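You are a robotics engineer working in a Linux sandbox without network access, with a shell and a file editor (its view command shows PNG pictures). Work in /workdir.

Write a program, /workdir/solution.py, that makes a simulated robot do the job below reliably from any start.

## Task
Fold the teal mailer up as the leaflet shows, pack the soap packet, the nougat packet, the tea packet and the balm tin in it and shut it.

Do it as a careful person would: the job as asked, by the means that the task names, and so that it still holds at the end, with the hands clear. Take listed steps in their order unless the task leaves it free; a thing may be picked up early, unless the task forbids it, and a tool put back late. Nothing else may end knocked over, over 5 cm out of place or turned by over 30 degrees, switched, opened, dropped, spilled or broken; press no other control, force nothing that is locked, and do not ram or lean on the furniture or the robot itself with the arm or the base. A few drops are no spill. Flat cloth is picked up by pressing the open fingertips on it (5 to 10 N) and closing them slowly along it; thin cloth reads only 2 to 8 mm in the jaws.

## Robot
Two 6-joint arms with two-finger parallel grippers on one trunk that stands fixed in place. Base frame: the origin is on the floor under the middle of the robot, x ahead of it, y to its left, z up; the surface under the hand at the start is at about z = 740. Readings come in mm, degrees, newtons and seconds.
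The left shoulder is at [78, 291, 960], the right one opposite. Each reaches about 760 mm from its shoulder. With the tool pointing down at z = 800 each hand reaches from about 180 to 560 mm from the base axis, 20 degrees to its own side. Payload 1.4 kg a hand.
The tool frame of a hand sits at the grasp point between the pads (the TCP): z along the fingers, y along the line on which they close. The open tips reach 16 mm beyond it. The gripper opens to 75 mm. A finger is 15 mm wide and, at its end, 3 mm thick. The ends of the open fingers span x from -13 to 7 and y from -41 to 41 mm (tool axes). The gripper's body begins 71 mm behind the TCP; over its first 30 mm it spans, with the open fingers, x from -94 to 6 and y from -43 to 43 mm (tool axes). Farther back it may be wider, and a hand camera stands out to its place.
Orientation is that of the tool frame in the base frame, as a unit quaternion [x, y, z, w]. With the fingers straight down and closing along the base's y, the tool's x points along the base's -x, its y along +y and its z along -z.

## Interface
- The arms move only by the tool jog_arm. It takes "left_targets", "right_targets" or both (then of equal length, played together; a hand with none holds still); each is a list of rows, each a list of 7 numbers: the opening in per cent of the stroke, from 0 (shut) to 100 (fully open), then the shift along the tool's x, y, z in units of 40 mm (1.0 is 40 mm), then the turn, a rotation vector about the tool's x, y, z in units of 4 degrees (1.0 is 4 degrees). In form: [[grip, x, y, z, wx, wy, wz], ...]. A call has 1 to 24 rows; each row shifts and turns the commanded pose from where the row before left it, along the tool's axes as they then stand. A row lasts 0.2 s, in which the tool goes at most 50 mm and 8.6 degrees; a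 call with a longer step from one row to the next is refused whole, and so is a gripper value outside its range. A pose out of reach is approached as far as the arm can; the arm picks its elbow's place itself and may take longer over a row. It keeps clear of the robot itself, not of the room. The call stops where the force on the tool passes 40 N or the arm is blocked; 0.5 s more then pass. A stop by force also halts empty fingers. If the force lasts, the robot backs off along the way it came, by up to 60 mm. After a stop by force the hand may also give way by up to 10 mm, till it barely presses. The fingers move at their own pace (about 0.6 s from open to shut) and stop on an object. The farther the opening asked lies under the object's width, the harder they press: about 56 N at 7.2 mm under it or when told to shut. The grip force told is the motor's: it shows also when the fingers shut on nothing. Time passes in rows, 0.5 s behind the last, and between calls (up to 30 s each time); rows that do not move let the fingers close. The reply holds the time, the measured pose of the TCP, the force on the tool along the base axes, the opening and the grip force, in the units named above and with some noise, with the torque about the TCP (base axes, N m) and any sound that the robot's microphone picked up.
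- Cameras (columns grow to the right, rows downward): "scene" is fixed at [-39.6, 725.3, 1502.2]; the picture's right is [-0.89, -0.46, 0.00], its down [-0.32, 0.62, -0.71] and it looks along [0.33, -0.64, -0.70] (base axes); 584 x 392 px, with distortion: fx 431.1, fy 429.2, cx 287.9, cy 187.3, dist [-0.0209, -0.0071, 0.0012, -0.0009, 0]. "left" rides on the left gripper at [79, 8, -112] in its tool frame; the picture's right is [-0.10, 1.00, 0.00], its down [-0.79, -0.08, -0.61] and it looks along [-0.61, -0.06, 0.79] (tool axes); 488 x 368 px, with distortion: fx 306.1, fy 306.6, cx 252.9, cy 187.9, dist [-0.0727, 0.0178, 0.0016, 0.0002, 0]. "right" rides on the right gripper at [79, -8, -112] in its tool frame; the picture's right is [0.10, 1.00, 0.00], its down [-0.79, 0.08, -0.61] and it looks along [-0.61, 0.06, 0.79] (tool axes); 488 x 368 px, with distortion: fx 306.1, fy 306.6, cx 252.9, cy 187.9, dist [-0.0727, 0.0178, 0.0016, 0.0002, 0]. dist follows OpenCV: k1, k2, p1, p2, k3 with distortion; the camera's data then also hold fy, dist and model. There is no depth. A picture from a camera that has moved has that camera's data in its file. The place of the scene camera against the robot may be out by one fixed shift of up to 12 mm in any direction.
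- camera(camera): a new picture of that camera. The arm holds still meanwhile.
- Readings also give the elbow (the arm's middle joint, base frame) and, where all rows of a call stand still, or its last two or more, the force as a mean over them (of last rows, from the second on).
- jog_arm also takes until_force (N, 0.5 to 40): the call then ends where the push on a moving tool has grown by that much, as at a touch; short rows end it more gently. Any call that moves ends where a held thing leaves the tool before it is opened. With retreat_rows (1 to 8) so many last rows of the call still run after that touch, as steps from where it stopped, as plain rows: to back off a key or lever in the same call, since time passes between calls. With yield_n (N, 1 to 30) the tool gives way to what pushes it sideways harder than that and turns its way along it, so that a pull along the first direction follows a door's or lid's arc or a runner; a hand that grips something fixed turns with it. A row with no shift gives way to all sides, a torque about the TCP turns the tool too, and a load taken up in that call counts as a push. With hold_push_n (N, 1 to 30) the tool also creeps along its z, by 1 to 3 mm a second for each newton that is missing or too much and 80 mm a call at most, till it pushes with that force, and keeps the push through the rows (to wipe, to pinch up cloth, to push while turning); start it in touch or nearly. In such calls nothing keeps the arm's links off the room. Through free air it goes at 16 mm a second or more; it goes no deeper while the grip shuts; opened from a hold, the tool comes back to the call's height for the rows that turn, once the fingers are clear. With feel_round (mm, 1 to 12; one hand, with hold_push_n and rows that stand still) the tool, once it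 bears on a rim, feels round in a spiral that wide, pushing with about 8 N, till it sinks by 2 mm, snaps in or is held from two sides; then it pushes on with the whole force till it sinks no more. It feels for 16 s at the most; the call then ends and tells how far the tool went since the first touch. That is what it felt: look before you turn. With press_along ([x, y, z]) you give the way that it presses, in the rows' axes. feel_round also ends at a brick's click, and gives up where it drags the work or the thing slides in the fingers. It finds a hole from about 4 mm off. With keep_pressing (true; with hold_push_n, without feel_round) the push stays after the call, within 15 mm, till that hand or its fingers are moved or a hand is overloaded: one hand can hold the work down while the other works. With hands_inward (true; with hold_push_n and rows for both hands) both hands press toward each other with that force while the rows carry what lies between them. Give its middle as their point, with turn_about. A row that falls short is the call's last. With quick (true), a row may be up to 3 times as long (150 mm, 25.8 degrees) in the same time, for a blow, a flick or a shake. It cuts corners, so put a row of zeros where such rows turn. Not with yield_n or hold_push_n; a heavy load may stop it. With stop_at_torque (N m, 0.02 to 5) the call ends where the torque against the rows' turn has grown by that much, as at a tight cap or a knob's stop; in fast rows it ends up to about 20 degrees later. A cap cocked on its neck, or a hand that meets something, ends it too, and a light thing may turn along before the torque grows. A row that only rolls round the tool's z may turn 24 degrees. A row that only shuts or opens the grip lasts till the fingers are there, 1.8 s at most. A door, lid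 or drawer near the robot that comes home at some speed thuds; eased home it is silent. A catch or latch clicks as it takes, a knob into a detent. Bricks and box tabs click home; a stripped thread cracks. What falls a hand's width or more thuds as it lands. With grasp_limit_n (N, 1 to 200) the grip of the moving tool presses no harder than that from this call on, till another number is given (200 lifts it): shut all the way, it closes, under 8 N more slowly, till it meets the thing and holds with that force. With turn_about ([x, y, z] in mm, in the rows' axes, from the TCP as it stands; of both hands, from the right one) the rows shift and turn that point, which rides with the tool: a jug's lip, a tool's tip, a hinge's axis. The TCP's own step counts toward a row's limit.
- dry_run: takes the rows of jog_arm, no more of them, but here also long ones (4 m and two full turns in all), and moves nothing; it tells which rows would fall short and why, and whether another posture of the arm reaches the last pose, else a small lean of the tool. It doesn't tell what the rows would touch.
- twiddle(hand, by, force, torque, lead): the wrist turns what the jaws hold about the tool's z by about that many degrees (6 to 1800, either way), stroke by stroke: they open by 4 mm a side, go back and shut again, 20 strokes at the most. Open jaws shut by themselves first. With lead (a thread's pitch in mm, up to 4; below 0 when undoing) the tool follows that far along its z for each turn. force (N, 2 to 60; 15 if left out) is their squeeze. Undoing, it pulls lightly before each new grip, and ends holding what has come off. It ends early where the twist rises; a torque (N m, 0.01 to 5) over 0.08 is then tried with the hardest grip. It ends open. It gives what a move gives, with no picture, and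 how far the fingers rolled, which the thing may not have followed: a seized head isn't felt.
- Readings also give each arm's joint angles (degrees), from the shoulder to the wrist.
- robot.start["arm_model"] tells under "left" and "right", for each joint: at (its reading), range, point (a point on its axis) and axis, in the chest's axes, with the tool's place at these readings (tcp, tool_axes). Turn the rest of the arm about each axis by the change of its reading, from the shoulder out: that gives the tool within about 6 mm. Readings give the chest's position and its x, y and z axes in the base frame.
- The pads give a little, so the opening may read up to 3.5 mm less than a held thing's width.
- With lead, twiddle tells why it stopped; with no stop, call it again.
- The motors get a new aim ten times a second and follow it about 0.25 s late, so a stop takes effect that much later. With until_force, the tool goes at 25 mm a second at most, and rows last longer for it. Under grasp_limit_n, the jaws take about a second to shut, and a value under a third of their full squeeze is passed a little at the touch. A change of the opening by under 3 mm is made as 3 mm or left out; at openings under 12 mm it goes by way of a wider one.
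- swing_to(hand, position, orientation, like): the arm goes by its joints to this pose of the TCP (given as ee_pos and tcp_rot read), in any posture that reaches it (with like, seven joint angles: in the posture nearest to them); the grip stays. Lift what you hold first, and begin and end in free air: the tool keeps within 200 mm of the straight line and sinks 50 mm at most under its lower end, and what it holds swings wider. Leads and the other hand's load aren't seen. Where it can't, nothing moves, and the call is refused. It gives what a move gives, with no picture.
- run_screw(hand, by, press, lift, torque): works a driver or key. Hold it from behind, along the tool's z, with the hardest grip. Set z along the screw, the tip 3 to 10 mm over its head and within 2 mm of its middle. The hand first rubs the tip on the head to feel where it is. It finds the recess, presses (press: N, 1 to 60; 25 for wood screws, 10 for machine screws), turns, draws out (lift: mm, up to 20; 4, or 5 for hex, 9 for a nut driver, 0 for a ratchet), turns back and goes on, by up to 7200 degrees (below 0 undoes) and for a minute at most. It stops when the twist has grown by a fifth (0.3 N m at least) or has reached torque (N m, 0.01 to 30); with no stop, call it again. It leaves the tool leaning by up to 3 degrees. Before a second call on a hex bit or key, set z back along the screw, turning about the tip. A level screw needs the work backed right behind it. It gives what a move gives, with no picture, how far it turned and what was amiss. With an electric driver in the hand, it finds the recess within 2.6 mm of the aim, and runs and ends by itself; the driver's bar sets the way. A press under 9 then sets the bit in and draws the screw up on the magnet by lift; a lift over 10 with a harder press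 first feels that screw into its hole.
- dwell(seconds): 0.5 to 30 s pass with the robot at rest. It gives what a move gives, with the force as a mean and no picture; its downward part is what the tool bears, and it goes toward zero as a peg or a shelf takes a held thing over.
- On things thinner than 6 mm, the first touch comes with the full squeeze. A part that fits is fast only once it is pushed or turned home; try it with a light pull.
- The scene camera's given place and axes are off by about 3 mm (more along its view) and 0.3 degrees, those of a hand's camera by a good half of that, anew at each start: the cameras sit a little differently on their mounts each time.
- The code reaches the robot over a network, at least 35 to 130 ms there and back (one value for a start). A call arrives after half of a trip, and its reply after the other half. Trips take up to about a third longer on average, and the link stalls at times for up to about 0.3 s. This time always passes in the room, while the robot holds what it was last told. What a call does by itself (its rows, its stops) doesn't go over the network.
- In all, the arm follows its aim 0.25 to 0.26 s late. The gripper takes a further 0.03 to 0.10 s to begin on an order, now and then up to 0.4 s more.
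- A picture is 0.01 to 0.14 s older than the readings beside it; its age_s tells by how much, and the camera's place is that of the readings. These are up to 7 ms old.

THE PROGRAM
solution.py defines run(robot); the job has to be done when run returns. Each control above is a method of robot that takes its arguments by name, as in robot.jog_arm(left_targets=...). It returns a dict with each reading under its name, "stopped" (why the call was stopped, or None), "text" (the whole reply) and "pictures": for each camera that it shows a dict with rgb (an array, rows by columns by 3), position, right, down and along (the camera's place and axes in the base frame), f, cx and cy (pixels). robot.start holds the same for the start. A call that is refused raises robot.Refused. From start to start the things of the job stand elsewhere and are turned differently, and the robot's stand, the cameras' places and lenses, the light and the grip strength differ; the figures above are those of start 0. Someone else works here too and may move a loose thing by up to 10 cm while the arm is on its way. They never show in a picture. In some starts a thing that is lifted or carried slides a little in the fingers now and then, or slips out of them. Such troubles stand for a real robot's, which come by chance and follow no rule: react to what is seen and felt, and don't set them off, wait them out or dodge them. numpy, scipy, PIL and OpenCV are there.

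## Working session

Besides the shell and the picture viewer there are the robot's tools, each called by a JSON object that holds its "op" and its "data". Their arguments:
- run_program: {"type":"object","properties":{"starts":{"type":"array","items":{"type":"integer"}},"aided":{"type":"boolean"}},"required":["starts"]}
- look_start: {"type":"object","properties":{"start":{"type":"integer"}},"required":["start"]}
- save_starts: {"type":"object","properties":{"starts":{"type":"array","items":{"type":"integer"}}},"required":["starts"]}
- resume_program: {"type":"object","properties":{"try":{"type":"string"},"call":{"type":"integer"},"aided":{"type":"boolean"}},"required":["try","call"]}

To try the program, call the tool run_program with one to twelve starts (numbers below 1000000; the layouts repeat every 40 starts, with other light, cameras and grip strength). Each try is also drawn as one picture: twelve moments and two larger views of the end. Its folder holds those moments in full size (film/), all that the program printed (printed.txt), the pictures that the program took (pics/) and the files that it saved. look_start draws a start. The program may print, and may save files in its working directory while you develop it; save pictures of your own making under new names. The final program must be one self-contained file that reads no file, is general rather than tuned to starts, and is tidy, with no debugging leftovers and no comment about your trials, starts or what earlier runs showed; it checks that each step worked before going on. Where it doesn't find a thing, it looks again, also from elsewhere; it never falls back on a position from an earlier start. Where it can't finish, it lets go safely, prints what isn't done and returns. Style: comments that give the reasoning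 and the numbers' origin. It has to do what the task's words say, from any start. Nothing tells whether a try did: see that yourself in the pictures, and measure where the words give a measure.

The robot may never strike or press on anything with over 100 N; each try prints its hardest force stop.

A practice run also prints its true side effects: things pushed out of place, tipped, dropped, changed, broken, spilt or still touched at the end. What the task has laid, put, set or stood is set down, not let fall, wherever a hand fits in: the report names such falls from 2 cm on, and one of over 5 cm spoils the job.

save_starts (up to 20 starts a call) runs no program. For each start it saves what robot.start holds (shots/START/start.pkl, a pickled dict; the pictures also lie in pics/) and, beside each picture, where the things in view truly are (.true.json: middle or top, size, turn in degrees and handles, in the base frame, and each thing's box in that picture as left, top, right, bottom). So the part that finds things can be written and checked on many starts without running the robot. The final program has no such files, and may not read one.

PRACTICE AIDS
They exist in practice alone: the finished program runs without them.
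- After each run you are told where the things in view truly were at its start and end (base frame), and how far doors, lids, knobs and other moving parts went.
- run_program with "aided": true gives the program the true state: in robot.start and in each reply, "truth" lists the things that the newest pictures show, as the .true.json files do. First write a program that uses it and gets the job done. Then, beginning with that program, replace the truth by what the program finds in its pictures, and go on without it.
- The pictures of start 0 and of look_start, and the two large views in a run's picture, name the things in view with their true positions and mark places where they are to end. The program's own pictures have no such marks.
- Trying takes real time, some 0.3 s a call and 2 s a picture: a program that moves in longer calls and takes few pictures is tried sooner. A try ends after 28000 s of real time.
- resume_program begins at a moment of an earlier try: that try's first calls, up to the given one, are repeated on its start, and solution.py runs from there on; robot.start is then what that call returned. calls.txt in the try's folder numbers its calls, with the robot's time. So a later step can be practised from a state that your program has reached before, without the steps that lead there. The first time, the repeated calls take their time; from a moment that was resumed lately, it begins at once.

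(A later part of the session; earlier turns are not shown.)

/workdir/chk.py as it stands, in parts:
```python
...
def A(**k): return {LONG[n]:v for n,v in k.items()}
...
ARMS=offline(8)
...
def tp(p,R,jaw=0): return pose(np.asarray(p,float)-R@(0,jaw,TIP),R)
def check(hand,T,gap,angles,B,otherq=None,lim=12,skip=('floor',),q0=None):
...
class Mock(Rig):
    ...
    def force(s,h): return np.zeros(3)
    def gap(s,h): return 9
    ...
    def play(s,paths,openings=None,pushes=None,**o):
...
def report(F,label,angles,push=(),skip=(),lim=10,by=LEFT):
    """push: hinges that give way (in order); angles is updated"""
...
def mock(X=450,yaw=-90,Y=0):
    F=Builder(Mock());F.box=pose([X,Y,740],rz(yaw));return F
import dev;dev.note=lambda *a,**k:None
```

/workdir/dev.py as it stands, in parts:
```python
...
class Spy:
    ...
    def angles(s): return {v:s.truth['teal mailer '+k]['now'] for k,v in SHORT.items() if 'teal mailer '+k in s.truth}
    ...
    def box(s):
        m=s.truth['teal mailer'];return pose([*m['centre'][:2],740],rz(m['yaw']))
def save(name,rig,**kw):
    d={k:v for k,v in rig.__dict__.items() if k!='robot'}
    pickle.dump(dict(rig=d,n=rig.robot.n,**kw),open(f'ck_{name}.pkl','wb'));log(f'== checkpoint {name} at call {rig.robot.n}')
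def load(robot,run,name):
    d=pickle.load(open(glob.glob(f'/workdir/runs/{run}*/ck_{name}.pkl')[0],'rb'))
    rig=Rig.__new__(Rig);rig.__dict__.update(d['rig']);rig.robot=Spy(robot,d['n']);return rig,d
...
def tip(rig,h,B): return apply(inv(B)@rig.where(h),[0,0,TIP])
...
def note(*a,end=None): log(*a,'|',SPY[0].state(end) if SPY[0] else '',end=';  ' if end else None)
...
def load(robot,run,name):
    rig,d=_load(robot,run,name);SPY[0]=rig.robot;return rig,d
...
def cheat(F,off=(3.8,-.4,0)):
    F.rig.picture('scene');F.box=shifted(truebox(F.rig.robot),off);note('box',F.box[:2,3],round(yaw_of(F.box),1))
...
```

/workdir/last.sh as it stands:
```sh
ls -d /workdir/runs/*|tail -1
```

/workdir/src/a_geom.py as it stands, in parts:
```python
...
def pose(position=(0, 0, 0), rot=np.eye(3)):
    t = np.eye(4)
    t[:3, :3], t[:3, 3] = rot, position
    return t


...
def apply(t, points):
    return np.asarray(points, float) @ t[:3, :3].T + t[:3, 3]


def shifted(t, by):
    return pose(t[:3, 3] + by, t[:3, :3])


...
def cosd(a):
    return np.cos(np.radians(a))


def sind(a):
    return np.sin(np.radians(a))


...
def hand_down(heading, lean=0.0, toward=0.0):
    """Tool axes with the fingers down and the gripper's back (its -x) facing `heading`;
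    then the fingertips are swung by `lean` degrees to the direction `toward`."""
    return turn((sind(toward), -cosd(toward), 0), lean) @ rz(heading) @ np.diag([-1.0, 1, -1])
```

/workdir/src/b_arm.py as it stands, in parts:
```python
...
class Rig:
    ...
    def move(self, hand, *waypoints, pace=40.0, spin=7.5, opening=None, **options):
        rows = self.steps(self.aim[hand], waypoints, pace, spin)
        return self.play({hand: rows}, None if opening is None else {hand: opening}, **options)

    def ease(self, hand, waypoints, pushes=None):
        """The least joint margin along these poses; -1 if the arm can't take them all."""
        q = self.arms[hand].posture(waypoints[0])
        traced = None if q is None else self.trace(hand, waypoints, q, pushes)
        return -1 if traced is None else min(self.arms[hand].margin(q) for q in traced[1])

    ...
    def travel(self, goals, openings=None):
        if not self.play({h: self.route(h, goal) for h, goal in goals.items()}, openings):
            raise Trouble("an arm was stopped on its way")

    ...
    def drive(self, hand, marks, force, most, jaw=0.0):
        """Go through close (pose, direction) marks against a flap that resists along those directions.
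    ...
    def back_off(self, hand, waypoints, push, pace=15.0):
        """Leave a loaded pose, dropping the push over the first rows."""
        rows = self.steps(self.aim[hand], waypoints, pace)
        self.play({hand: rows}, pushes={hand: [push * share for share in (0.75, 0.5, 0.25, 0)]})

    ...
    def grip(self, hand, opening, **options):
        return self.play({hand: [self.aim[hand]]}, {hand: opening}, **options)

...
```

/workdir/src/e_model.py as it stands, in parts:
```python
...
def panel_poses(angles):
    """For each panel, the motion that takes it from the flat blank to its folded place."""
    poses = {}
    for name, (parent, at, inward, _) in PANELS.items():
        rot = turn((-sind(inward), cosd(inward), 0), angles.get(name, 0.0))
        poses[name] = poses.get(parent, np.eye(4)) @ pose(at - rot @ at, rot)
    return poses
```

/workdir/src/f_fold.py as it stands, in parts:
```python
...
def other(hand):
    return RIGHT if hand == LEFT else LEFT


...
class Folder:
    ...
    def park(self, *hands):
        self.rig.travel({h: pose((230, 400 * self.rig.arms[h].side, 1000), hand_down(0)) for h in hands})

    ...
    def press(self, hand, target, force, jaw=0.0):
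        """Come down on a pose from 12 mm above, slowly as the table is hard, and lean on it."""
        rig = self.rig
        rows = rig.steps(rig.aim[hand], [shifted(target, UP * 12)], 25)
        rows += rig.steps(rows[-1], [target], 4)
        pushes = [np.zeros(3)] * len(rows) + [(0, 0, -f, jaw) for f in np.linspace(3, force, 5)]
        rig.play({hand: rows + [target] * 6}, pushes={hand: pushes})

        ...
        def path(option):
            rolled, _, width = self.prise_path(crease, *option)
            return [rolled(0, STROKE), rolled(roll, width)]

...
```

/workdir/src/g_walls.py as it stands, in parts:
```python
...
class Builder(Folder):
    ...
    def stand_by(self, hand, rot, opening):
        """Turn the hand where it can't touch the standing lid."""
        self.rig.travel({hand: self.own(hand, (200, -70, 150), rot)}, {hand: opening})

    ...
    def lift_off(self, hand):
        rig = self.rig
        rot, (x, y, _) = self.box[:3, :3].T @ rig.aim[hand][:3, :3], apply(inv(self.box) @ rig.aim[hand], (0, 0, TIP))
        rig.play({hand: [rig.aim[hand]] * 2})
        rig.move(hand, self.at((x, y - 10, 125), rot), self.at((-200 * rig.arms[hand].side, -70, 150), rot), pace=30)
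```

View /workdir/v/a.png

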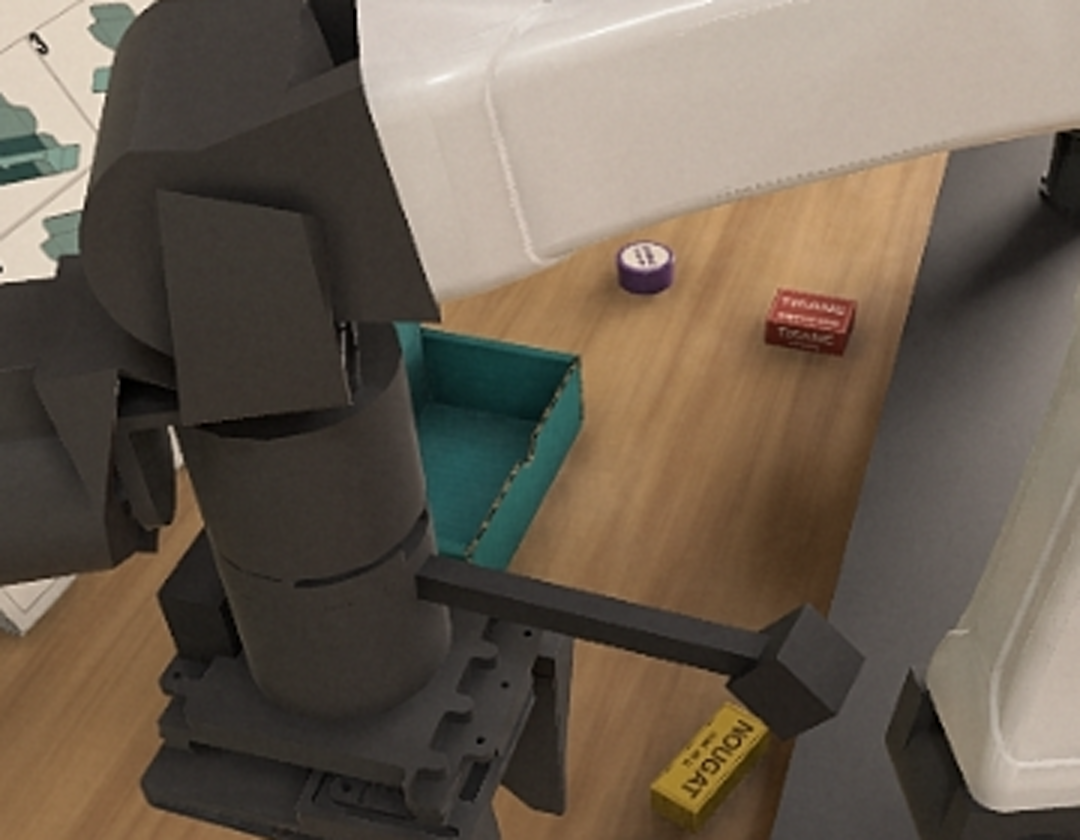

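```bash
cd /workdir && cat > t5.py <<'EOF'
from chk import *
B=pose([438,0,740],rz(-90))
base=dict(B=89,F=89,lbe=90,lfe=90,rbe=90,rfe=90,li=90,ri=90,ro=90,rt=90,lo=90,lt=90)
for name,R0,p in [('pin90',hand_down(180,90,180),(50,22)),('pin70',hand_down(180,70,180),(50,20)),('pin45',hand_down(180,45,180),(50,20)),('seat41',hand_down(0,41,180),(40,20)),('seat20',hand_down(0,20,180),(30,20)),('top0',hand_down(0,0,180),(20,15)),('top180',hand_down(180,0,180),(20,15))]:
  for lid in (0,-15):
    q=None;out=[]
    for t in (10,35,60,85,100,115):
        a=A(T=t,lid=lid,**base);P=panel_poses(a)['tuck']
        # flat-blank frame: upright hand pose -> flat
        up=panel_poses(A(B=90))['tuck']
        T0=tp(apply(up,(p[0],224.3+p[1],1.5)),R0)
        T=P@inv(up)@T0
        q,s=check(RIGHT,T,3,a,B,skip=('floor','T'),lim=6,q0=q)
        out.append(f'{t}:{s}')
    print(name,lid,' | '.join(out))
EOF
python t5.py
```

```text
pin90 0 10:m7  | 35:m7  | 60:m8  | 85:m6  | 100:m3  | 115:m2 lid:fin+=5 rw:fin+=0 rw:rail=2
pin90 -15 10:m6  | 35:m6  | 60:m7  | 85:m7  | 100:m7  | 115:m7 lid:fin+=5 rw:fin+=0 rw:rail=2
pin70 0 10:m22  | 35:m28  | 60:m32  | 85:m3  | 100:PLATE/LIM  | 115:PLATE/LIM 
pin70 -15 10:m19  | 35:m24  | 60:m29  | 85:m26  | 100:m7  | 115:PLATE/LIM 
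pin45 0 10:m46  | 35:m50  | 60:m38  | 85:m1  | 100:PLATE/LIM  | 115:PLATE/LIM 
pin45 -15 10:m2  | 35:m52  | 60:m47  | 85:m31  | 100:m4  | 115:PLATE/LIM 
seat41 0 10:m9  | 35:m12  | 60:m17  | 85:m5  | 100:PLATE/LIM  | 115:PLATE/LIM rw:fin-=3
seat41 -15 10:m11  | 35:m11  | 60:m14  | 85:m21  | 100:m8  | 115:PLATE/LIM rw:fin-=3
seat20 0 10:m5  | 35:m6  | 60:m12  | 85:m4  | 100:PLATE/LIM  | 115:PLATE/LIM 
seat20 -15 10:UNREACH  | 35:m6  | 60:m9  | 85:m17  | 100:m7  | 115:PLATE/LIM 
top0 0 10:UNREACH  | 35:UNREACH  | 60:m3  | 85:m13  | 100:PLATE/LIM  | 115:PLATE/LIM 
top0 -15 10:UNREACH  | 35:UNREACH  | 60:m0  | 85:m11  | 100:m14  | 115:PLATE/LIM 
top180 0 10:UNREACH  | 35:m45  | 60:m46  | 85:m25  | 100:PLATE/LIM  | 115:PLATE/LIM 
top180 -15 10:UNREACH  | 35:UNREACH  | 60:m57  | 85:m43  | 100:m26  | 115:PLATE/LIM 
```

```bash
cd /workdir && cat > t5.py <<'EOF'
from chk import *
B=pose([438,0,740],rz(-90))
print(ARMS[RIGHT].low,ARMS[RIGHT].high)
base=dict(B=89,F=89,lbe=90,lfe=90,rbe=90,rfe=90,li=90,ri=90,ro=90,rt=90,lo=90,lt=90)
for name,R0,p in [('pin80',hand_down(180,80,180),(50,22)),('pin60',hand_down(180,60,180),(50,20))]:
  for lid in (0,):
    q=None
    for t in (10,35,60,85,100,115):
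        a=A(T=t,lid=lid,**base);P=panel_poses(a)['tuck']
        up=panel_poses(A(B=90))['tuck']
        T0=tp(apply(up,(p[0],224.3+p[1],1.5)),R0)
        T=P@inv(up)@T0
        q,s=check(RIGHT,T,3,a,B,skip=('floor','T'),lim=6,q0=q)
        print(name,t,q,s,apply(B@T,HULL)[:,0].min())
print('wing')
for name,f in [('pin',lambda l:hand_down(180,l,180)),('seat',lambda l:hand_down(0,l,180))]:
  for l in (45,55,65,75):
    for dz in (0,):
      out=[]
      for (x,y,w,g) in [(125,70,0,45),(115,32,45,50),(90,22,90,55),(60,24,130,50),(35,38,160,20)]:
        z=108 if name=='pin' else 122
        R=f(l);j=-np.sign(R[1,1])*g/2
        q,s=check(RIGHT,tp((x,y,z),R,j),g,A(T=45,rw=w,**base),B,skip=('floor','rw'),lim=6);out.append(s)
      print(name,l,' | '.join(out))
print('holder')
for l in (30,42,55):
  for x in (-30,-50,-65):
    q,s=check(LEFT,tp((x,-56.4,36),hand_down(0,l,0)),3,A(T=45,**base),B,skip=('floor','F'),lim=10);print(l,x,s)
EOF
python t5.py
```

```text
[-148.  -88.    2.  -88.    2. -118.] [173. 118. 175.  88. 178. 118.]
pin80 10 [ 10.5  30.9 103.3  -6.4  15.4 -47.8] m13  433.758408513321
pin80 35 [ 11.6  26.6 119.1 -31.4  18.9 -59.4] m16  386.2528029561802
pin80 60 [ 12.5  29.6 129.8 -57.2  21.6 -72.5] m19  359.56138274085777
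pin80 85 [ 12.9  39.9 133.4 -82.3  22.9 -86.6] m5  358.68570432157037
pin80 100 [ 12.9  39.9 133.4 -82.3  22.9 -86.6] PLATE/LIM  357.37551601315397
pin80 115 [ 12.9  39.9 133.4 -82.3  22.9 -86.6] PLATE/LIM  356.6135643149064
pin60 10 [ 15.4  28.5  90.2  27.6  35.4 -63.1] m33  429.84479013885766
pin60 35 [ 17.9  17.  117.4  -8.5  42.3 -67.8] m40  372.2631260564648
pin60 60 [ 20.3  18.2 136.3 -46.3  48.4 -76.2] m38  338.1170948906435
pin60 85 [ 21.6  35.2 143.3 -86.4  51.5 -87.2] m1  317.7693492355206
pin60 100 [ 21.6  35.2 143.3 -86.4  51.5 -87.2] PLATE/LIM  319.0031474233566
pin60 115 [ 21.6  35.2 143.3 -86.4  51.5 -87.2] PLATE/LIM  332.3896435684369
wing
pin 45 m33  | m41  | m44  | m45 T:fin+=0 | m46 lid:tip-=0 lid:fin-=0 T:fin+=0 T:fin-=0 T:rail=0
pin 55 m33  | m33  | m34  | m35 T:fin+=0 | m36 lid:tip-=0 lid:fin-=0 T:fin+=0 T:fin-=0 T:rail=0
pin 65 m23  | m23  | m24  | m25  | m26 lid:tip-=0 lid:fin-=0 T:fin+=0 T:fin-=0
pin 75 m12  | m13  | m13  | m15  | m17 lid:tip-=0 lid:fin-=0 T:fin+=0 T:fin-=0
seat 45 m25  | m23  | m18  | m13  | m8 lid:tip+=0 lid:fin+=0 T:fin+=0 T:fin-=5
seat 55 m27  | m25  | m19  | m12  | m7 lid:tip+=0 lid:fin+=0 T:fin+=4
seat 65 m22  | m22  | m19  | m10  | m3 lid:tip+=0 lid:fin+=0
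seat 75 m12  | m12  | m13  | m2  | UNREACH lid:tip+=0 lid:fin+=0
holder
30 -30 m63 
30 -50 m62 
30 -65 m61 lfe:fin+=6 lfe:fin-=6 lo:fin+=8 lo:fin-=8 lt:fin+=3 lt:fin-=5 li:fin+=2 li:fin-=4
42 -30 m52 
42 -50 m51 lt:fin+=7 lt:fin-=8 li:fin+=7 li:fin-=8
42 -65 m50 lfe:fin+=0 lfe:fin-=0 lo:fin+=0 lo:fin-=0 lt:fin+=0 lt:fin-=1 li:fin+=0 li:fin-=3
55 -30 m39 lt:fin+=7 lt:fin-=8 li:fin+=8 li:fin-=9
55 -50 m38 lfe:fin+=0 lfe:fin-=0 lo:fin+=1 lo:fin-=1 lt:fin+=0 lt:fin-=0 li:fin+=0 li:fin-=3
55 -65 m37 lfe:fin+=0 lfe:fin-=0 lo:fin+=0 lo:fin-=0 lt:fin+=0 lt:fin-=0 li:fin+=0 li:fin-=3
```

```bash
cd /workdir && cat > src/h_lid.py <<'EOF'
class Closer(Builder):
    """The steps on the lid, once the tray stands."""

    @staticmethod
    def lid_pose(lid, tuck=0.0, panel="tuck"):
        return panel_poses({"back": 89.0, "lid": lid, "tuck": tuck})[panel]

    def hold_front(self, hand):
        """Hold the tray by its front wall, where neither the packed things nor the lid are in the way."""
        rig, rot = self.rig, hand_down(180, 40, 180)
        self.stand_by(hand, rot, 36)
        grasp = self.own(hand, (28, -57, 38), rot)
        rig.move(hand, shifted(grasp, self.way(hand, (30, 0, 55))), pace=30)
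        rig.move(hand, grasp, pace=10)
        rig.grip(hand, 0)
        rig.play({hand: [grasp] * 4}, pushes={hand: [(0, 0, -f) for f in (4, 8, 12)]})
        note('front', rig.gap(hand), self.tip(hand))

    def let_go(self, hand):
        rig = self.rig
        rig.play({hand: [rig.aim[hand]] * 2})
        rig.grip(hand, 36)
        rig.move(hand, *(shifted(rig.aim[hand], self.way(hand, by)) for by in ((25, 0, 50), (170, -20, 110))), pace=25)

    def wing(self, hand):
        """One finger sweeps the wing round, the other slips behind the lid, and the jaws finish the fold."""
        rig, rot = self.rig, hand_down(180, 70, 180)

        def go(keys, pace):
            rows, gaps = [], []
            for a, b in zip(keys, keys[1:]):
                count = int(np.ceil(np.abs(np.subtract(b, a)).max() / pace))
                for x, near, far in np.linspace(a, b, count + 1)[1:]:
                    rows.append(self.own(hand, (x, (near + far) / 2, 112), rot))
                    gaps.append(far - near)
            rig.play({hand: rows + rows[-1:] * 2}, {hand: gaps})
            note('   ', np.round(keys[-1]), self.tip(hand), rig.gap(hand))

        arc = [(87.2 + 37 * cosd(a), 57 - 37 * sind(a)) for a in range(-15, 140, 15)]
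        sweep = [(x, y, y + 58) for x, y in arc[:9]] + [(x, y, 72) for x, y in arc[9:]]
        self.stand_by(hand, rot, 58)
        rig.move(hand, self.own(hand, (175, 110, 125), rot), self.own(hand, (128, 110, 112), rot), pace=25)
        go([(128, 81, 139)] + sweep[:8], 6)
        go(sweep[7:] + [(38, 30, 68)], 5)
        go([(38, 30, 68), (38, 39, 58)], 3)
        rig.robot.dwell(seconds=2)
        go([(38, 39, 58), (55, 27, 68), (80, 15, 73), (110, 15, 73)], 6)
        rig.move(hand, self.own(hand, (190, 20, 140), rot), pace=25)

    def tuck(self, hand):
        """Take the tuck by its faces and turn it about its crease."""
        rig = self.rig
        upright = self.lid_pose(0)
        grasp = inv(upright) @ inv(self.box) @ self.own(hand, apply(upright, (48, 224.3 + 22, CARD / 2)),
                                                        hand_down(180, 70, 180))

        def held(lid, tuck):
            return self.box @ self.lid_pose(lid, tuck) @ grasp

        back = pose((0, 0, -70))
        rig.travel({hand: held(0, 12) @ back}, {hand: 50})
        rig.move(hand, held(0, 12), pace=12)
        rig.grip(hand, 0)
        note('gripped', rig.gap(hand))
        rig.move(hand, *(held(np.interp(t, (12, 96), (0, -12)), t) for t in np.linspace(12, 96, 15)), spin=4)
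        note('bent'); rig.robot.dwell(seconds=2)
        rig.move(hand, *(held(np.interp(t, (48, 96), (0, -12)), t) for t in np.linspace(96, 48, 9)))
        rig.grip(hand, 30)
        rig.move(hand, held(0, 48) @ back, pace=20)
        note('off')

    def on_tuck(self, lid, tuck, x, radius=28.0):
        """The pose with both fingertips on the tuck's outer face, and the way that they press."""
        place = self.lid_pose(lid, tuck)
        pitch = np.interp(lid + tuck, (48, 100, 160), (28, 45, 58))
        return (self.at(apply(place, (x, 224.3 + radius, -6)), hand_down(90, pitch, 90)),
                self.box[:3, :3] @ place[:3, 2])

    def backstop(self, hand):
        rig, rot = self.rig, hand_down(140, 15, 170)
        spot = self.own(hand, (40, 84, 2), rot)
        self.stand_by(hand, rot, 0)
        rig.move(hand, self.own(hand, (170, 90, 110), rot), shifted(spot, UP * 70), pace=30)
        self.press(hand, spot, 20)
        note('stop', self.tip(hand))

    def shut(self, hand):
        rig, x = self.rig, 22 * self.rig.arms[hand].side
        first = self.on_tuck(0, 46, x)[0]
        rig.travel({hand: shifted(first, UP * 45)}, {hand: 60})
        rig.move(hand, first, pace=10)
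        for lid in (15, 30, 42, 52):
            rig.move(hand, *(self.on_tuck(a, 46 + a / 6, x)[0] for a in (lid - 7, lid)), pace=8)
            note('lid', lid)
        self.backstop(other(hand))
        for keys in ([(52, 60), (52, 70), (52, 80), (52, 90)], [(52, 100), (53, 110), (58, 112)], [(63, 112), (68, 110), (71, 108)]):
            push = rig.drive(hand, [self.on_tuck(*key, x) for key in keys], 1.5 if keys[0][1] == 60 else np.linalg.norm(push), 10)
            note('tuck', keys[-1], np.linalg.norm(push).round(1), self.tip(hand))
        rot = hand_down(90, 45, 90)
        rig.back_off(hand, [shifted(rig.aim[hand], self.way(RIGHT, (0, -22, 8))), self.at((x, -75, 130), rot)], push, 8)
        note('released')
        self.lift_off(other(hand))
        self.press_lid(hand)

    def press_lid(self, hand):
        rig, rot = self.rig, hand_down(90, 30, 90)
        rig.move(hand, self.at((0, -40, 135), rot), self.at((0, -38, 105), rot), pace=15)
        rig.drive(hand, [(self.at(apply(self.lid_pose(a, panel="lid"), (0, 210, -4)), rot), -UP) for a in (72, 78, 84, 88, 91)], 2, 15)
        note('pressed', self.tip(hand), rig.force(hand))
        rig.back_off(hand, [self.at((0, -45, 150), rot)], -10 * UP, 10)
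        note('done')
EOF
sed -i 's/F=Builder(Mock())/F=Closer(Mock())/' chk.py
cat > t6.py <<'EOF'
from chk import *
F=mock(438);base=dict(B=89,F=89,lbe=90,lfe=90,rbe=90,rfe=90,li=90,ri=90,ro=90,rt=90,lo=90,lt=90)
F.hold_front(LEFT);report(F,'hold',A(T=12,**base),skip=['F']);
F.wing(RIGHT);s=report(F,'wing',A(T=12,**base),push=['rw'],by=RIGHT,skip=['F'])
F.let_go(LEFT);F.hold_front(RIGHT);report(F,'hold',A(T=12,rw=90,**base),skip=['F']);
F.wing(LEFT);s=report(F,'wing',A(T=12,rw=90,**base),push=['lw'],by=LEFT,skip=['F'])
F.tuck(LEFT);s=report(F,'tuck',A(T=12,rw=90,lw=90,lid=-6,**base),skip=['F','T'])
F.let_go(RIGHT);F.rig.rec=[]
F.shut(LEFT);s=report(F,'shut',A(T=46,rw=90,lw=90,lid=52,**base),skip=['T'])
EOF
python t6.py
```

```text
hold: n=33 m=9 arm=(386, 'g-', 'g+', 27)Traceback (most recent call last):
  File "/workdir/t6.py", line 4, in <module>
    F.wing(RIGHT);s=report(F,'wing',A(T=12,**base),push=['rw'],by=RIGHT,skip=['F'])
    ~~~~~~^^^^^^^
  File "/workdir/src/h_lid.py", line 41, in wing
    self.stand_by(hand, rot, 58)
    ~~~~~~~~~~~~~^^^^^^^^^^^^^^^
  File "/workdir/src/g_walls.py", line 33, in stand_by
    self.rig.travel({hand: self.own(hand, (200, -70, 150), rot)}, {hand: opening})
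    ~~~~~~~~~~~~~~~^^^^^^^^^^^^^^^^^^^^^^^^^^^^^^^^^^^^^^^^^^^^^^^^^^^^^^^^^^^^^^^
  File "/workdir/src/b_arm.py", line 245, in travel
    if not self.play({h: self.route(h, goal) for h, goal in goals.items()}, openings):
           ~~~~~~~~~^^^^^^^^^^^^^^^^^^^^^^^^^^^^^^^^^^^^^^^^^^^^^^^^^^^^^^^^^^^^^^^^^
  File "/workdir/chk.py", line 103, in play
    raise Trouble(f'{h} cant reach row {k}/{n} {apply(p[k-1],(0,0,16))} {ARMS[h].posture(p[k-1])}')
dev.Trouble: right cant reach row 17/17 [ 368. -200.  890.] [ -10.3   25.2  110.6   69.6   22.2 -118. ]
```

```bash
cd /workdir && python - <<'EOF'
s=open('src/h_lid.py').read()
s=s.replace('''        self.stand_by(hand, rot, 58)
        rig.move(hand, self.own(hand, (175, 110, 125), rot), self.own(hand, (128, 110, 112), rot), pace=25)
''','''        self.stand_by(hand, hand_down(180, 45, 180), 58)
        rig.move(hand, self.own(hand, (170, 100, 125), hand_down(180, 60, 180)), self.own(hand, (128, 110, 112), rot), pace=25)
''').replace("rig.move(hand, self.own(hand, (190, 20, 140), rot), pace=25)","rig.move(hand, self.own(hand, (170, 20, 150), hand_down(180, 55, 180)), pace=25)")
open('src/h_lid.py','w').write(s)
EOF
python t6.py
```

```text
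hold: n=33 m=9 arm=(386, 'g-', 'g+', 27)
wing: n=82 m=9 arm=(93, 'back', 'f+', 54) rw->508 R.lid:fin=0@59 R.T:fin=0@59 R.lid:tip=0@59 R.rw:rail=0@61
hold: n=35 m=30 arm=(171, 'g+', 'f+', 2)
wing: n=67 m=18 arm=(93, 'f-', 'back', 39) lw->508 L.lid:fin=0@44 L.T:fin=0@44 L.lid:tip=0@44 L.lw:rail=0@46
tuck: n=54 m=7 arm=(108, 'f-', 'wrist', 9) L.lid:tip=2@39 L.lw:fin=0@37 L.lid:fin=6@39Traceback (most recent call last):
  File "/workdir/t6.py", line 9, in <module>
    F.shut(LEFT);s=report(F,'shut',A(T=46,rw=90,lw=90,lid=52,**base),skip=['T'])
    ~~~~~~^^^^^^
  File "/workdir/src/h_lid.py", line 90, in shut
    rig.travel({hand: shifted(first, UP * 45)}, {hand: 60})
    ~~~~~~~~~~^^^^^^^^^^^^^^^^^^^^^^^^^^^^^^^^^^^^^^^^^^^^^
  File "/workdir/src/b_arm.py", line 245, in travel
    if not self.play({h: self.route(h, goal) for h, goal in goals.items()}, openings):
                         ~~~~~~~~~~^^^^^^^^^
  File "/workdir/src/b_arm.py", line 235, in route
    raise Trouble(f"the {hand} arm can't reach where it has to go")
dev.Trouble: the left arm can't reach where it has to go
```

```bash
cd /workdir && cat > t7.py <<'EOF'
from chk import *
F=mock(438)
for lid,t in [(0,46),(20,46),(50,50),(52,80),(52,110),(70,108)]:
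    place=F.lid_pose(lid,t);p=apply(place,(22,224.3+28,-6));out=[]
    for pitch in (25,35,45,55,62):
        for dz in (0,35) if lid==0 else (0,):
            T=F.at(p+[0,0,dz],hand_down(90,pitch,90));out.append(f'{pitch}/{dz}:{F.rig.ease(LEFT,[T]):.0f}')
    print(lid,t,p,*out)
for hd,l,tw in [(140,15,170),(140,25,170),(150,25,180),(130,20,150),(160,25,180)]:
    R=hand_down(hd,l,tw)
    for y in (78,86):
        q,s=check(RIGHT,tp((35,y,2),R),0,A(B=89,F=89,ro=90,rt=90,ri=90,rfe=90,rbe=90,lid=50,T=50,rw=90,lw=90),F.box,lim=15);print(hd,l,tw,y,s,F.rig.ease(RIGHT,[F.at((35,y,70),R)]))
EOF
python t7.py
```

```text
0 46 [ 22.   44.8 194.5] 25/0:5 25/35:-1 35/0:35 35/35:24 45/0:52 45/35:45 55/0:51 55/35:51 62/0:46 62/35:46
20 46 [ 22.   -0.5 182. ] 25/0:27 35/0:42 45/0:56 55/0:48 62/0:43
50 50 [ 22.  -54.2 134.7] 25/0:42 35/0:54 45/0:53 55/0:44 62/0:38
52 80 [ 22.  -53.9 116. ] 25/0:45 35/0:57 45/0:53 55/0:44 62/0:38
52 110 [ 22.  -44.  104.7] 25/0:47 35/0:60 45/0:53 55/0:45 62/0:39
70 108 [ 22.  -54.   71.4] 25/0:54 35/0:61 45/0:53 55/0:44 62/0:38
140 15 170 78 m9 B:tip+=10 B:fin+=0 B:fin-=11 lid:fin+=0 lid:fin-=12 lid:rail=7 -1
140 15 170 86 PLATE/LIM B:fin+=3 lid:fin+=3 lid:rail=12 -1
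140 25 170 78 m31 B:tip+=10 B:fin+=0 B:tip-=14 B:fin-=9 lid:fin+=0 lid:fin-=10 lid:rail=3 25.089372826923594
140 25 170 86 m26 B:fin+=1 lid:fin+=0 lid:rail=9 19.43670018074652
150 25 180 78 m22 B:tip+=11 B:fin+=0 lid:fin+=0 lid:rail=5 14.018909476101754
150 25 180 86 m16 B:fin+=3 lid:fin+=4 lid:rail=11 4.833842173038921
130 20 150 78 m35 B:tip+=9 B:fin+=0 B:tip-=13 B:fin-=3 lid:fin+=0 lid:fin-=3 lid:rail=0 rw:cam=8 28.849666194405152
130 20 150 86 m30 B:fin+=0 B:fin-=10 lid:fin+=0 lid:fin-=11 lid:rail=5 lid:cam=13 rw:cam=8 23.967766350593507
160 25 180 78 m26 B:tip+=12 B:fin+=0 lid:fin+=0 lid:rail=1 18.66307531074414
160 25 180 86 m20 B:fin+=2 lid:fin+=3 lid:rail=7 11.524251744215626
```

```bash
cd /workdir && python - <<'EOF'
s=open('src/h_lid.py').read()
s=s.replace("(28, 45, 58))","(37, 45, 58))").replace("hand_down(140, 15, 170)","hand_down(140, 25, 170)").replace("(40, 84, 2)","(30, 87, 2)")
open('src/h_lid.py','w').write(s)
EOF
python t6.py
cat > solution.py <<'EOF'
import sys; sys.path.insert(0,'/workdir')
from dev import *
@guarded
def run(robot):
    rig,d=load(robot,'066','side2');spy=rig.robot;F=Closer(rig);F.box=d['B']
    F.hold_front(LEFT);F.wing(RIGHT);F.let_go(LEFT);cheat(F);save('rw',rig,B=F.box)
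    F.hold_front(RIGHT);F.wing(LEFT);cheat(F);save('lw',rig,B=F.box)
    F.tuck(LEFT);F.let_go(RIGHT);cheat(F);save('tuck',rig,B=F.box)
    F.shut(LEFT);F.park(*HANDS);cheat(F);robot.dwell(seconds=10);cheat(F)
EOF
```

```text
hold: n=33 m=9 arm=(386, 'g-', 'g+', 27)
wing: n=82 m=9 arm=(93, 'back', 'f+', 54) rw->508 R.lid:fin=0@59 R.T:fin=0@59 R.lid:tip=0@59 R.rw:rail=0@61
hold: n=35 m=30 arm=(171, 'g+', 'f+', 2)
wing: n=67 m=18 arm=(93, 'f-', 'back', 39) lw->508 L.lid:fin=0@44 L.T:fin=0@44 L.lid:tip=0@44 L.lw:rail=0@46
tuck: n=54 m=7 arm=(108, 'f-', 'wrist', 9) L.lid:tip=2@39 L.lw:fin=0@37 L.lid:fin=6@39
shut: n=136 m=12 arm=(27, 'g-', 'fore', 72) R.B:fin=2@69 R.lid:fin=1@69 L.F:tip=3@87 L.lid:tip=0@118 L.lid:fin=0@119
```

{"op": "resume_program", "data": {"try": "066_start8", "call": 310, "aided": true}}

```text
start 8: the program ran to its end; ended at 664 s after 54 calls; force stops 0; side effects: welcome mailer lid is still touched; welcome mailer flap is still touched; picture: runs/067_start8/film.png
truly, at the start (base frame, mm): teal mailer middle [376.0, -87.0, 741.0], turned -10.0 degrees; soap packet middle [225.0, 265.0, 751.0], turned -72.0 degrees; teal mailer inside top [376.0, -83.0, 743.0], turned -10.0 degrees; nougat packet middle [215.0, 170.0, 750.0], turned 69.0 degrees; tea packet middle [242.0, -246.0, 751.0], turned 179.0 degrees; balm tin middle [375.0, -298.0, 751.0], turned 119.0 degrees; teal mailer left lid wing middle [299.0, 100.0, 741.0], turned to 0.0 degrees (shut 90.0, open 0.0); teal mailer lid middle [405.0, 80.0, 741.0], turned to -0.0 degrees (shut 90.0, open 0.0); teal mailer left back ear middle [273.0, 17.0, 741.0], turned to 0.0 degrees (shut 90.0, open 0.0); teal mailer tuck flap middle [419.0, 159.0, 741.0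], turned to -0.0 degrees (shut 90.0, open 0.0); teal mailer back wall middle [391.0, -2.0, 741.0], turned to -0.0 degrees (shut 90.0, open 0.0); teal mailer left outer wall middle [250.0, -64.0, 741.0], turned to -0.0 degrees (shut 90.0, open 0.0); teal mailer left front ear middle [243.0, -148.0, 741.0], turned to -0.0 degrees (shut 90.0, open 0.0); teal mailer left wall top middle [218.0, -59.0, 741.0], turned to 0.0 degrees (shut 90.0, open 0.0); teal mailer front wall middle [361.0, -171.0, 741.0], turned to 0.0 degrees (shut 90.0, open 0.0); teal mailer left inner wall middle [187.0, -53.0, 741.0], turned to 0.0 degrees (shut 90.0, open 0.0)
truly, at the end (base frame, mm): teal mailer middle [402.0, -1.0, 787.0], turned -91.0 degrees; soap packet middle [225.0, 265.0, 751.0], turned -72.0 degrees; nougat packet middle [215.0, 170.0, 750.0], turned 69.0 degrees; tea packet middle [242.0, -246.0, 751.0], turned 179.0 degrees; teal mailer lid middle [335.0, 1.0, 884.0], turned to 13.9 degrees (shut 90.0, open 0.0); teal mailer back wall middle [410.0, -1.0, 849.0], turned to 91.3 degrees (shut 90.0, open 0.0); teal mailer right lid wing middle [331.0, -107.0, 882.0], turned to 6.8 degrees (shut 90.0, open 0.0); teal mailer tuck flap middle [258.0, 2.0, 905.0], turned to 14.5 degrees (shut 90.0, open 0.0); teal mailer front wall middle [346.0, 0.0, 757.0], turned to 89.9 degrees (shut 90.0, open 0.0); teal mailer left back ear middle [400.0, 94.0, 828.0], turned to 89.5 degrees (shut 90.0, open 0.0); teal mailer left lid wing middle [336.0, 109.0, 884.0], turned to 0.2 degrees (shut 90.0, open 0.0); teal mailer left wall top middle [356.0, 95.0, 821.0], turned to 84.2 degrees (shut 90.0, open 0.0); teal mailer left inner wall middle [379.0, 91.0, 804.0], turned to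 95.1 degrees (shut 90.0, open 0.0); teal mailer left outer wall middle [380.0, 98.0, 804.0], turned to 89.6 degrees (shut 90.0, open 0.0); teal mailer left front ear middle [363.0, 95.0, 777.0], turned to 89.5 degrees (shut 90.0, open 0.0); leaflet middle [713.0, -42.0, 873.0], turned -96.0 degrees
truly, parts that move: teal mailer left lid wing turns from 90 (shut) to 0 (open) degrees: 0 at the start, -0.4 to 11.3 on the way, 0.2 at the end; teal mailer lid turns from 90 (shut) to 0 (open) degrees: -0 at the start, -0.9 to 32 on the way, 13.9 at the end; teal mailer left back ear turns from 90 (shut) to 0 (open) degrees: 0 at the start, 0 to 162.9 on the way, 89.5 at the end; teal mailer tuck flap turns from 90 (shut) to 0 (open) degrees: -0 at the start, -0 to 24.2 on the way, 14.5 at the end; teal mailer back wall turns from 90 (shut) to 0 (open) degrees: -0 at the start, -0 to 91.3 on the way, 91.3 at the end; teal mailer left outer wall turns from 90 (shut) to 0 (open) degrees: -0 at the start, -0 to 90.5 on the way, 89.6 at the end; teal mailer left front ear turns from 90 (shut) to 0 (open) degrees: -0 at the start, -0 to 152.1 on the way, 89.5 at the end; teal mailer left wall top turns from 90 (shut) to 0 (open) degrees: 0 at the start, -0.2 to 98.3 on the way, 84.2 at the end
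```

```bash
cd /workdir && cat $(sh last.sh)/log.txt
```

```text
front 2.3 [-28.9 -56.5  40.1] | #315 F=90 B=89 lfe=90 rfe=90 lbe=90 lo=90 lt=84 li=95 ri=86 x=435 y=-3 yaw=-91
    [87. 20. 78.] [104.6  72.6 114.1] 57.3 | #318 rbe=90 ro=90 rt=94 rw=19
    [38 30 68] [ 51.7  70.4 115.9] 37.1 | #319 F=91 lid=13 rw=22 tilt=2
    [38 39 58] [ 47.   63.4 114.2] 18.3 | #320 
    [110  15  73] [109.1  55.4 121.9] 57.3 | #322 lid=19 rw=16 x=433
box [436.5  -3.8] -91.4 | #327 T=14 rw=7 tilt=0
== checkpoint rw at call 327
front 2.7 [ 30.6 -57.2  38.4] | #332 B=91 lid=8 x=430
    [87. 20. 78.] [-96.4  65.2 114.2] 57.3 | #335 lw=10 tilt=2
    [38 30 68] [-44.9  62.  114.8] 37.4 | #336 lid=20
    [38 39 58] [-43.2  60.2 115.3] 19.1 | #337 lid=16 lw=7
    [110  15  73] [-106.9   56.5  121.5] 57.7 | #339 lid=18
box [432.4  -1.3] -90.2 | #341 lid=9 lw=0 y=-1
== checkpoint lw at call 341
gripped 0.0 | #344 
bent | #346 F=90 T=24 tilt=0
off | #350 T=15
box [433.7  -1.5] -90.8 | #354 
== checkpoint tuck at call 354
lid 15 | #357 lid=15 tilt=3
lid 30 | #358 lid=19 x=427 tilt=13
lid 42 | #359 lid=32
lid 52 | #360 lid=14 x=402 tilt=55
   #363 right hand out of reach, approached as far as the arm can: row 3 (row 3: the arm would meet the other arm; short by 12.0 mm and 0.0 degrees)
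         like=list(self.reading[hand + "_joint angles"]))
                                       ^^^^^^^^^^^^^^^^^^^^^^^^^^^^^^^^^^^^^^^^^^^^^^^^
  File "/workdir/dev.py", line 15, in call
    r=getattr(s.robot,name)(**kw);s.n+=1;s.see(r);s.t=r.get('time',s.t)
           ~~~~~~~~~~~~^^
Refused: it found no way there; nothing moved

wall 245
```

```bash
cd /workdir && python - <<'EOF'
s=open('src/h_lid.py').read()
a=s.index('    def wing(self');b=s.index('    def on_tuck')
s=s[:a]+'''    def bend(self, hand, panel, point, rot, stages, lid=0.0):
        """Take a flap of the lid by its faces and turn it about its crease through (lid, flap) angles.
        A push would only lean the lid over; a grip that turns puts next to no force on it."""
        rig, back = self.rig, pose((0, 0, -65))

        def place(lean, angle):
            return panel_poses({"back": 89.0, "lid": lid + lean, panel: angle})[panel]

        upright = place(-lid, 0)
        grasp = inv(upright) @ inv(self.box) @ self.own(hand, apply(upright, (*point, CARD / 2)), rot)
        first, peak, rest = ([self.box @ place(*key) @ grasp for key in np.linspace(a, b, 12)]
                             for a, b in zip(stages[:1] + stages, stages))
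        rig.travel({hand: first[0] @ back}, {hand: 70})
        rig.move(hand, first[0], pace=12)
        rig.grip(hand, 0)
        note('gripped', rig.gap(hand))
        rig.move(hand, *peak, spin=4.5)
        note('bent', self.tip(hand), apply(inv(self.box) @ peak[-1], (0, 0, TIP)))
        rig.move(hand, *rest)
        rig.grip(hand, 24)
        rig.move(hand, rest[-1] @ back, pace=20)
        note('off')

    def wing(self, hand):
        """Folded nearly flat between the jaws, a wing springs back to just over a right angle."""
        rig, rot = self.rig, hand_down(180, 70, 180)

        def go(keys, pace):
            rows, gaps = [], []
            for a, b in zip(keys, keys[1:]):
                count = int(np.ceil(np.abs(np.subtract(b, a)).max() / pace))
                for x, near, far in np.linspace(a, b, count + 1)[1:]:
                    rows.append(self.own(hand, (x, (near + far) / 2, 112), rot))
                    gaps.append(far - near)
            rig.play({hand: rows + rows[-1:] * 2}, {hand: gaps})
            note('   ', np.round(keys[-1]), self.tip(hand), rig.gap(hand))

        self.stand_by(hand, hand_down(180, 48, 180), 70)
        self.bend(hand, hand + " wing", (87.2 + 29, 114.6 + 60), hand_down(180, 48, 180), [(0, 0), (0, 110), (0, 58)])
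        rig.move(hand, self.own(hand, (165, 45, 135), hand_down(180, 60, 180)), self.own(hand, (140, 56, 112), rot),
                 pace=25, opening=58)
        go([(140, 27, 85), (76, 27, 85)], 6)
        go([(76, 27, 85), (70, 28, 63), (38, 28, 61)], 5)
        go([(38, 28, 61), (38, 42, 58)], 3)
        go([(38, 42, 58), (55, 27, 66), (80, 20, 73), (115, 20, 73)], 6)
        rig.move(hand, self.own(hand, (170, 20, 150), hand_down(180, 55, 180)), pace=25)
        note('off')

    def tuck(self, hand):
        self.bend(hand, "tuck", (48, 224.3 + 22), hand_down(180, 70, 180), [(0, 12), (-12, 96), (0, 48)])

'''+s[b:]
open('src/h_lid.py','w').write(s)
EOF
cat > t6.py <<'EOF'
from chk import *
F=mock(438);base=dict(B=89,F=89,lbe=90,lfe=90,rbe=90,rfe=90,li=90,ri=90,ro=90,rt=90,lo=90,lt=90)
F.hold_front(LEFT);report(F,'hold',A(T=12,**base),skip=['F']);
F.wing(RIGHT);s=report(F,'wing',A(T=12,**base),skip=['F','rw'])
F.let_go(LEFT);F.hold_front(RIGHT);report(F,'hold',A(T=12,rw=90,**base),skip=['F']);
F.wing(LEFT);s=report(F,'wing',A(T=12,rw=90,**base),skip=['F','lw'])
F.tuck(LEFT);s=report(F,'tuck',A(T=12,rw=90,lw=90,lid=-6,**base),skip=['F','T'])
EOF
python t6.py
cat > solution.py <<'EOF'
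import sys; sys.path.insert(0,'/workdir')
from dev import *
@guarded
def run(robot):
    rig,d=load(robot,'066','side2');spy=rig.robot;F=Closer(rig);F.box=d['B']
    F.hold_front(LEFT);F.wing(RIGHT);F.let_go(LEFT);cheat(F);save('rw',rig,B=F.box)
    assert spy.seen['rw']>70
    F.hold_front(RIGHT);F.wing(LEFT);cheat(F);save('lw',rig,B=F.box)
    F.tuck(LEFT);cheat(F);save('tuck',rig,B=F.box)
EOF
```

```text
hold: n=33 m=9 arm=(386, 'g-', 'g+', 27)
wing: n=144 m=9 arm=(20, 'back', 'cam', 63) R.T:fin=0@114 R.lid:tip=0@114 R.lid:fin=0@113
hold: n=35 m=30 arm=(172, 'g+', 'f+', 2)
wing: n=130 m=18 arm=(20, 'cam', 'back', 49) L.T:fin=0@100 L.lid:tip=0@100 L.lid:fin=0@99
tuck: n=51 m=7 arm=(104, 'f-', 'wrist', 9) L.lid:tip=2@33 L.lw:fin=0@32 L.lid:fin=6@33
```

```bash
cd /workdir && sed -i 's/(28, -57, 38)/(42, -57, 39)/' src/h_lid.py && python t6.py
```

```text
hold: n=32 m=9 arm=(399, 'g-', 'g+', 26)
wing: n=144 m=9 arm=(33, 'back', 'cam', 63) R.T:fin=0@114 R.lid:tip=0@114 R.lid:fin=0@113
hold: n=34 m=29 arm=(186, 'g+', 'f+', 2)
wing: n=130 m=18 arm=(33, 'cam', 'back', 49) L.T:fin=0@100 L.lid:tip=0@100 L.lid:fin=0@99
tuck: n=51 m=7 arm=(117, 'f-', 'wrist', 9) L.lid:tip=2@33 L.lw:fin=0@32 L.lid:fin=6@33
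```

{"op": "resume_program", "data": {"try": "066_start8", "call": 310, "aided": true}}

```text
start 8: the program ran to its end; ended at 666 s after 53 calls; force stops 0; side effects: welcome mailer front is still touched; picture: runs/068_start8/film.png
truly, at the start (base frame, mm): teal mailer middle [376.0, -87.0, 741.0], turned -10.0 degrees; soap packet middle [225.0, 265.0, 751.0], turned -72.0 degrees; teal mailer inside top [376.0, -83.0, 743.0], turned -10.0 degrees; nougat packet middle [215.0, 170.0, 750.0], turned 69.0 degrees; tea packet middle [242.0, -246.0, 751.0], turned 179.0 degrees; balm tin middle [375.0, -298.0, 751.0], turned 119.0 degrees; teal mailer left lid wing middle [299.0, 100.0, 741.0], turned to 0.0 degrees (shut 90.0, open 0.0); teal mailer lid middle [405.0, 80.0, 741.0], turned to -0.0 degrees (shut 90.0, open 0.0); teal mailer left back ear middle [273.0, 17.0, 741.0], turned to 0.0 degrees (shut 90.0, open 0.0); teal mailer tuck flap middle [419.0, 159.0, 741.0], turned to -0.0 degrees (shut 90.0, open 0.0); teal mailer back wall middle [391.0, -2.0, 741.0], turned to -0.0 degrees (shut 90.0, open 0.0); teal mailer left outer wall middle [250.0, -64.0, 741.0], turned to -0.0 degrees (shut 90.0, open 0.0); teal mailer left front ear middle [243.0, -148.0, 741.0], turned to -0.0 degrees (shut 90.0, open 0.0); teal mailer left wall top middle [218.0, -59.0, 741.0], turned to 0.0 degrees (shut 90.0, open 0.0); teal mailer front wall middle [361.0, -171.0, 741.0], turned to 0.0 degrees (shut 90.0, open 0.0); teal mailer left inner wall middle [187.0, -53.0, 741.0], turned to 0.0 degrees (shut 90.0, open 0.0)
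truly, at the end (base frame, mm): teal mailer middle [439.0, -4.0, 742.0], turned -92.0 degrees; soap packet middle [225.0, 265.0, 751.0], turned -72.0 degrees; teal mailer inside top [443.0, -4.0, 743.0], turned -92.0 degrees; nougat packet middle [215.0, 170.0, 750.0], turned 69.0 degrees; tea packet middle [242.0, -246.0, 751.0], turned 179.0 degrees; balm tin middle [381.0, -283.0, 751.0], turned 118.0 degrees; teal mailer front wall middle [382.0, -2.0, 770.0], turned to 89.4 degrees (shut 90.0, open 0.0); teal mailer right wall top middle [435.0, -99.0, 799.0], turned to 93.6 degrees (shut 90.0, open 0.0); teal mailer right inner wall middle [435.0, -96.0, 771.0], turned to 85.7 degrees (shut 90.0, open 0.0); teal mailer right outer wall middle [435.0, -103.0, 771.0], turned to 89.5 degrees (shut 90.0, open 0.0); teal mailer left lid wing middle [481.0, 89.0, 856.0], turned to 69.2 degrees (shut 90.0, open 0.0); teal mailer tuck flap middle [481.0, -6.0, 927.0], turned to 47.0 degrees (shut 90.0, open 0.0); teal mailer back wall middle [496.0, -6.0, 771.0], turned to 89.1 degrees (shut 90.0, open 0.0); teal mailer lid middle [498.0, -6.0, 854.0], turned to -0.9 degrees (shut 90.0, open 0.0); teal mailer left wall top middle [442.0, 91.0, 800.0], turned to 84.1 degrees (shut 90.0, open 0.0); teal mailer left inner wall middle [442.0, 87.0, 772.0], turned to 95.1 degrees (shut 90.0, open 0.0)
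truly, parts that move: teal mailer left lid wing turns from 90 (shut) to 0 (open) degrees: 0 at the start, -0.4 to 166.5 on the way, 69.2 at the end; teal mailer lid turns from 90 (shut) to 0 (open) degrees: -0 at the start, -6.4 to 1.5 on the way, -0.9 at the end; teal mailer left back ear turns from 90 (shut) to 0 (open) degrees: 0 at the start, 0 to 0 on the way, 0 at the end; teal mailer tuck flap turns from 90 (shut) to 0 (open) degrees: -0 at the start, -0 to 92.8 on the way, 47 at the end; teal mailer back wall turns from 90 (shut) to 0 (open) degrees: -0 at the start, -0 to 90.6 on the way, 89.1 at the end; teal mailer left outer wall turns from 90 (shut) to 0 (open) degrees: -0 at the start, -0 to 89.5 on the way, 89.5 at the end; teal mailer left front ear turns from 90 (shut) to 0 (open) degrees: -0 at the start, -0 to -0 on the way, -0 at the end; teal mailer left wall top turns from 90 (shut) to 0 (open) degrees: 0 at the start, 0 to 84.2 on the way, 84.1 at the end
```

```bash
cd /workdir && cat $(sh last.sh)/log.txt
```

```text
front 2.3 [-42.9 -55.3  41.5] | #315 F=90 B=89 lo=90 lt=84 li=95 ro=90 rt=94 ri=86 x=436 y=-2 yaw=-91
gripped 2.0 | #319 lid=2
bent [ 76.1  32.4 127.7] [ 77.3  31.2 120.2] | #321 lid=-0 T=14 rw=109
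off | #324 rw=55
    [76 27 85] [ 81.2  55.4 107.2] 58.1 | #326 rw=102
    [38 28 61] [ 42.5  46.  111.9] 32.8 | #327 rw=142
    [38 42 58] [ 40.6  51.5 113.7] 14.4 | #328 rw=167
    [115  20  73] [114.   44.6 113.4] 53.4 | #329 rw=70
off | #330 
box [439.8  -3.1] -91.1 | #334 
== checkpoint rw at call 334
front 2.3 [ 45.  -55.6  40.3] | #339 
gripped 2.0 | #343 
bent [-76.7  31.6 124.5] [-77.3  31.2 120.2] | #345 lw=109
off | #348 lw=55
    [76 27 85] [-82.5  59.4 106.2] 58.1 | #350 lw=101
    [38 28 61] [-41.6  44.4 109.1] 32.8 | #351 lw=143
    [38 42 58] [-40.3  50.  111.6] 14.4 | #352 lw=166
    [115  20  73] [-114.    46.6  114. ] 53.8 | #353 lw=69
off | #354 
box [439.4  -3. ] -91.4 | #355 
== checkpoint lw at call 355
gripped 2.0 | #358 lid=-2
bent [-46.5  56.5 169.9] [-48.   60.3 169.3] | #359 B=86 lid=-6 T=93 x=439 y=-5
off | #362 B=89 lid=-1 T=47
box [442.4  -4.6] -92.1 | #363 
== checkpoint tuck at call 363
wall 253
```

```bash
cd /workdir && python - <<'EOF'
s=open('src/h_lid.py').read()
s=s.replace("go([(38, 42, 58), (55, 27, 66), (80, 20, 73), (115, 20, 73)], 6)","go([(38, 42, 58), (42, 39, 59), (68, 39, 59), (85, 31, 63), (125, 31, 63)], 6)")
open('src/h_lid.py','w').write(s)
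EOF
cat > solution.py <<'EOF'
import sys; sys.path.insert(0,'/workdir')
from dev import *
@guarded
def run(robot):
    rig,d=load(robot,'066','side2');spy=rig.robot;F=Closer(rig);F.box=d['B']
    F.hold_front(LEFT);F.wing(RIGHT);F.let_go(LEFT);cheat(F);save('rw',rig,B=F.box)
    assert spy.seen['rw']>80
    F.hold_front(RIGHT);F.wing(LEFT);cheat(F);save('lw',rig,B=F.box)
    F.tuck(LEFT);cheat(F);save('tuck',rig,B=F.box)
EOF
```

```text
(no output)
```

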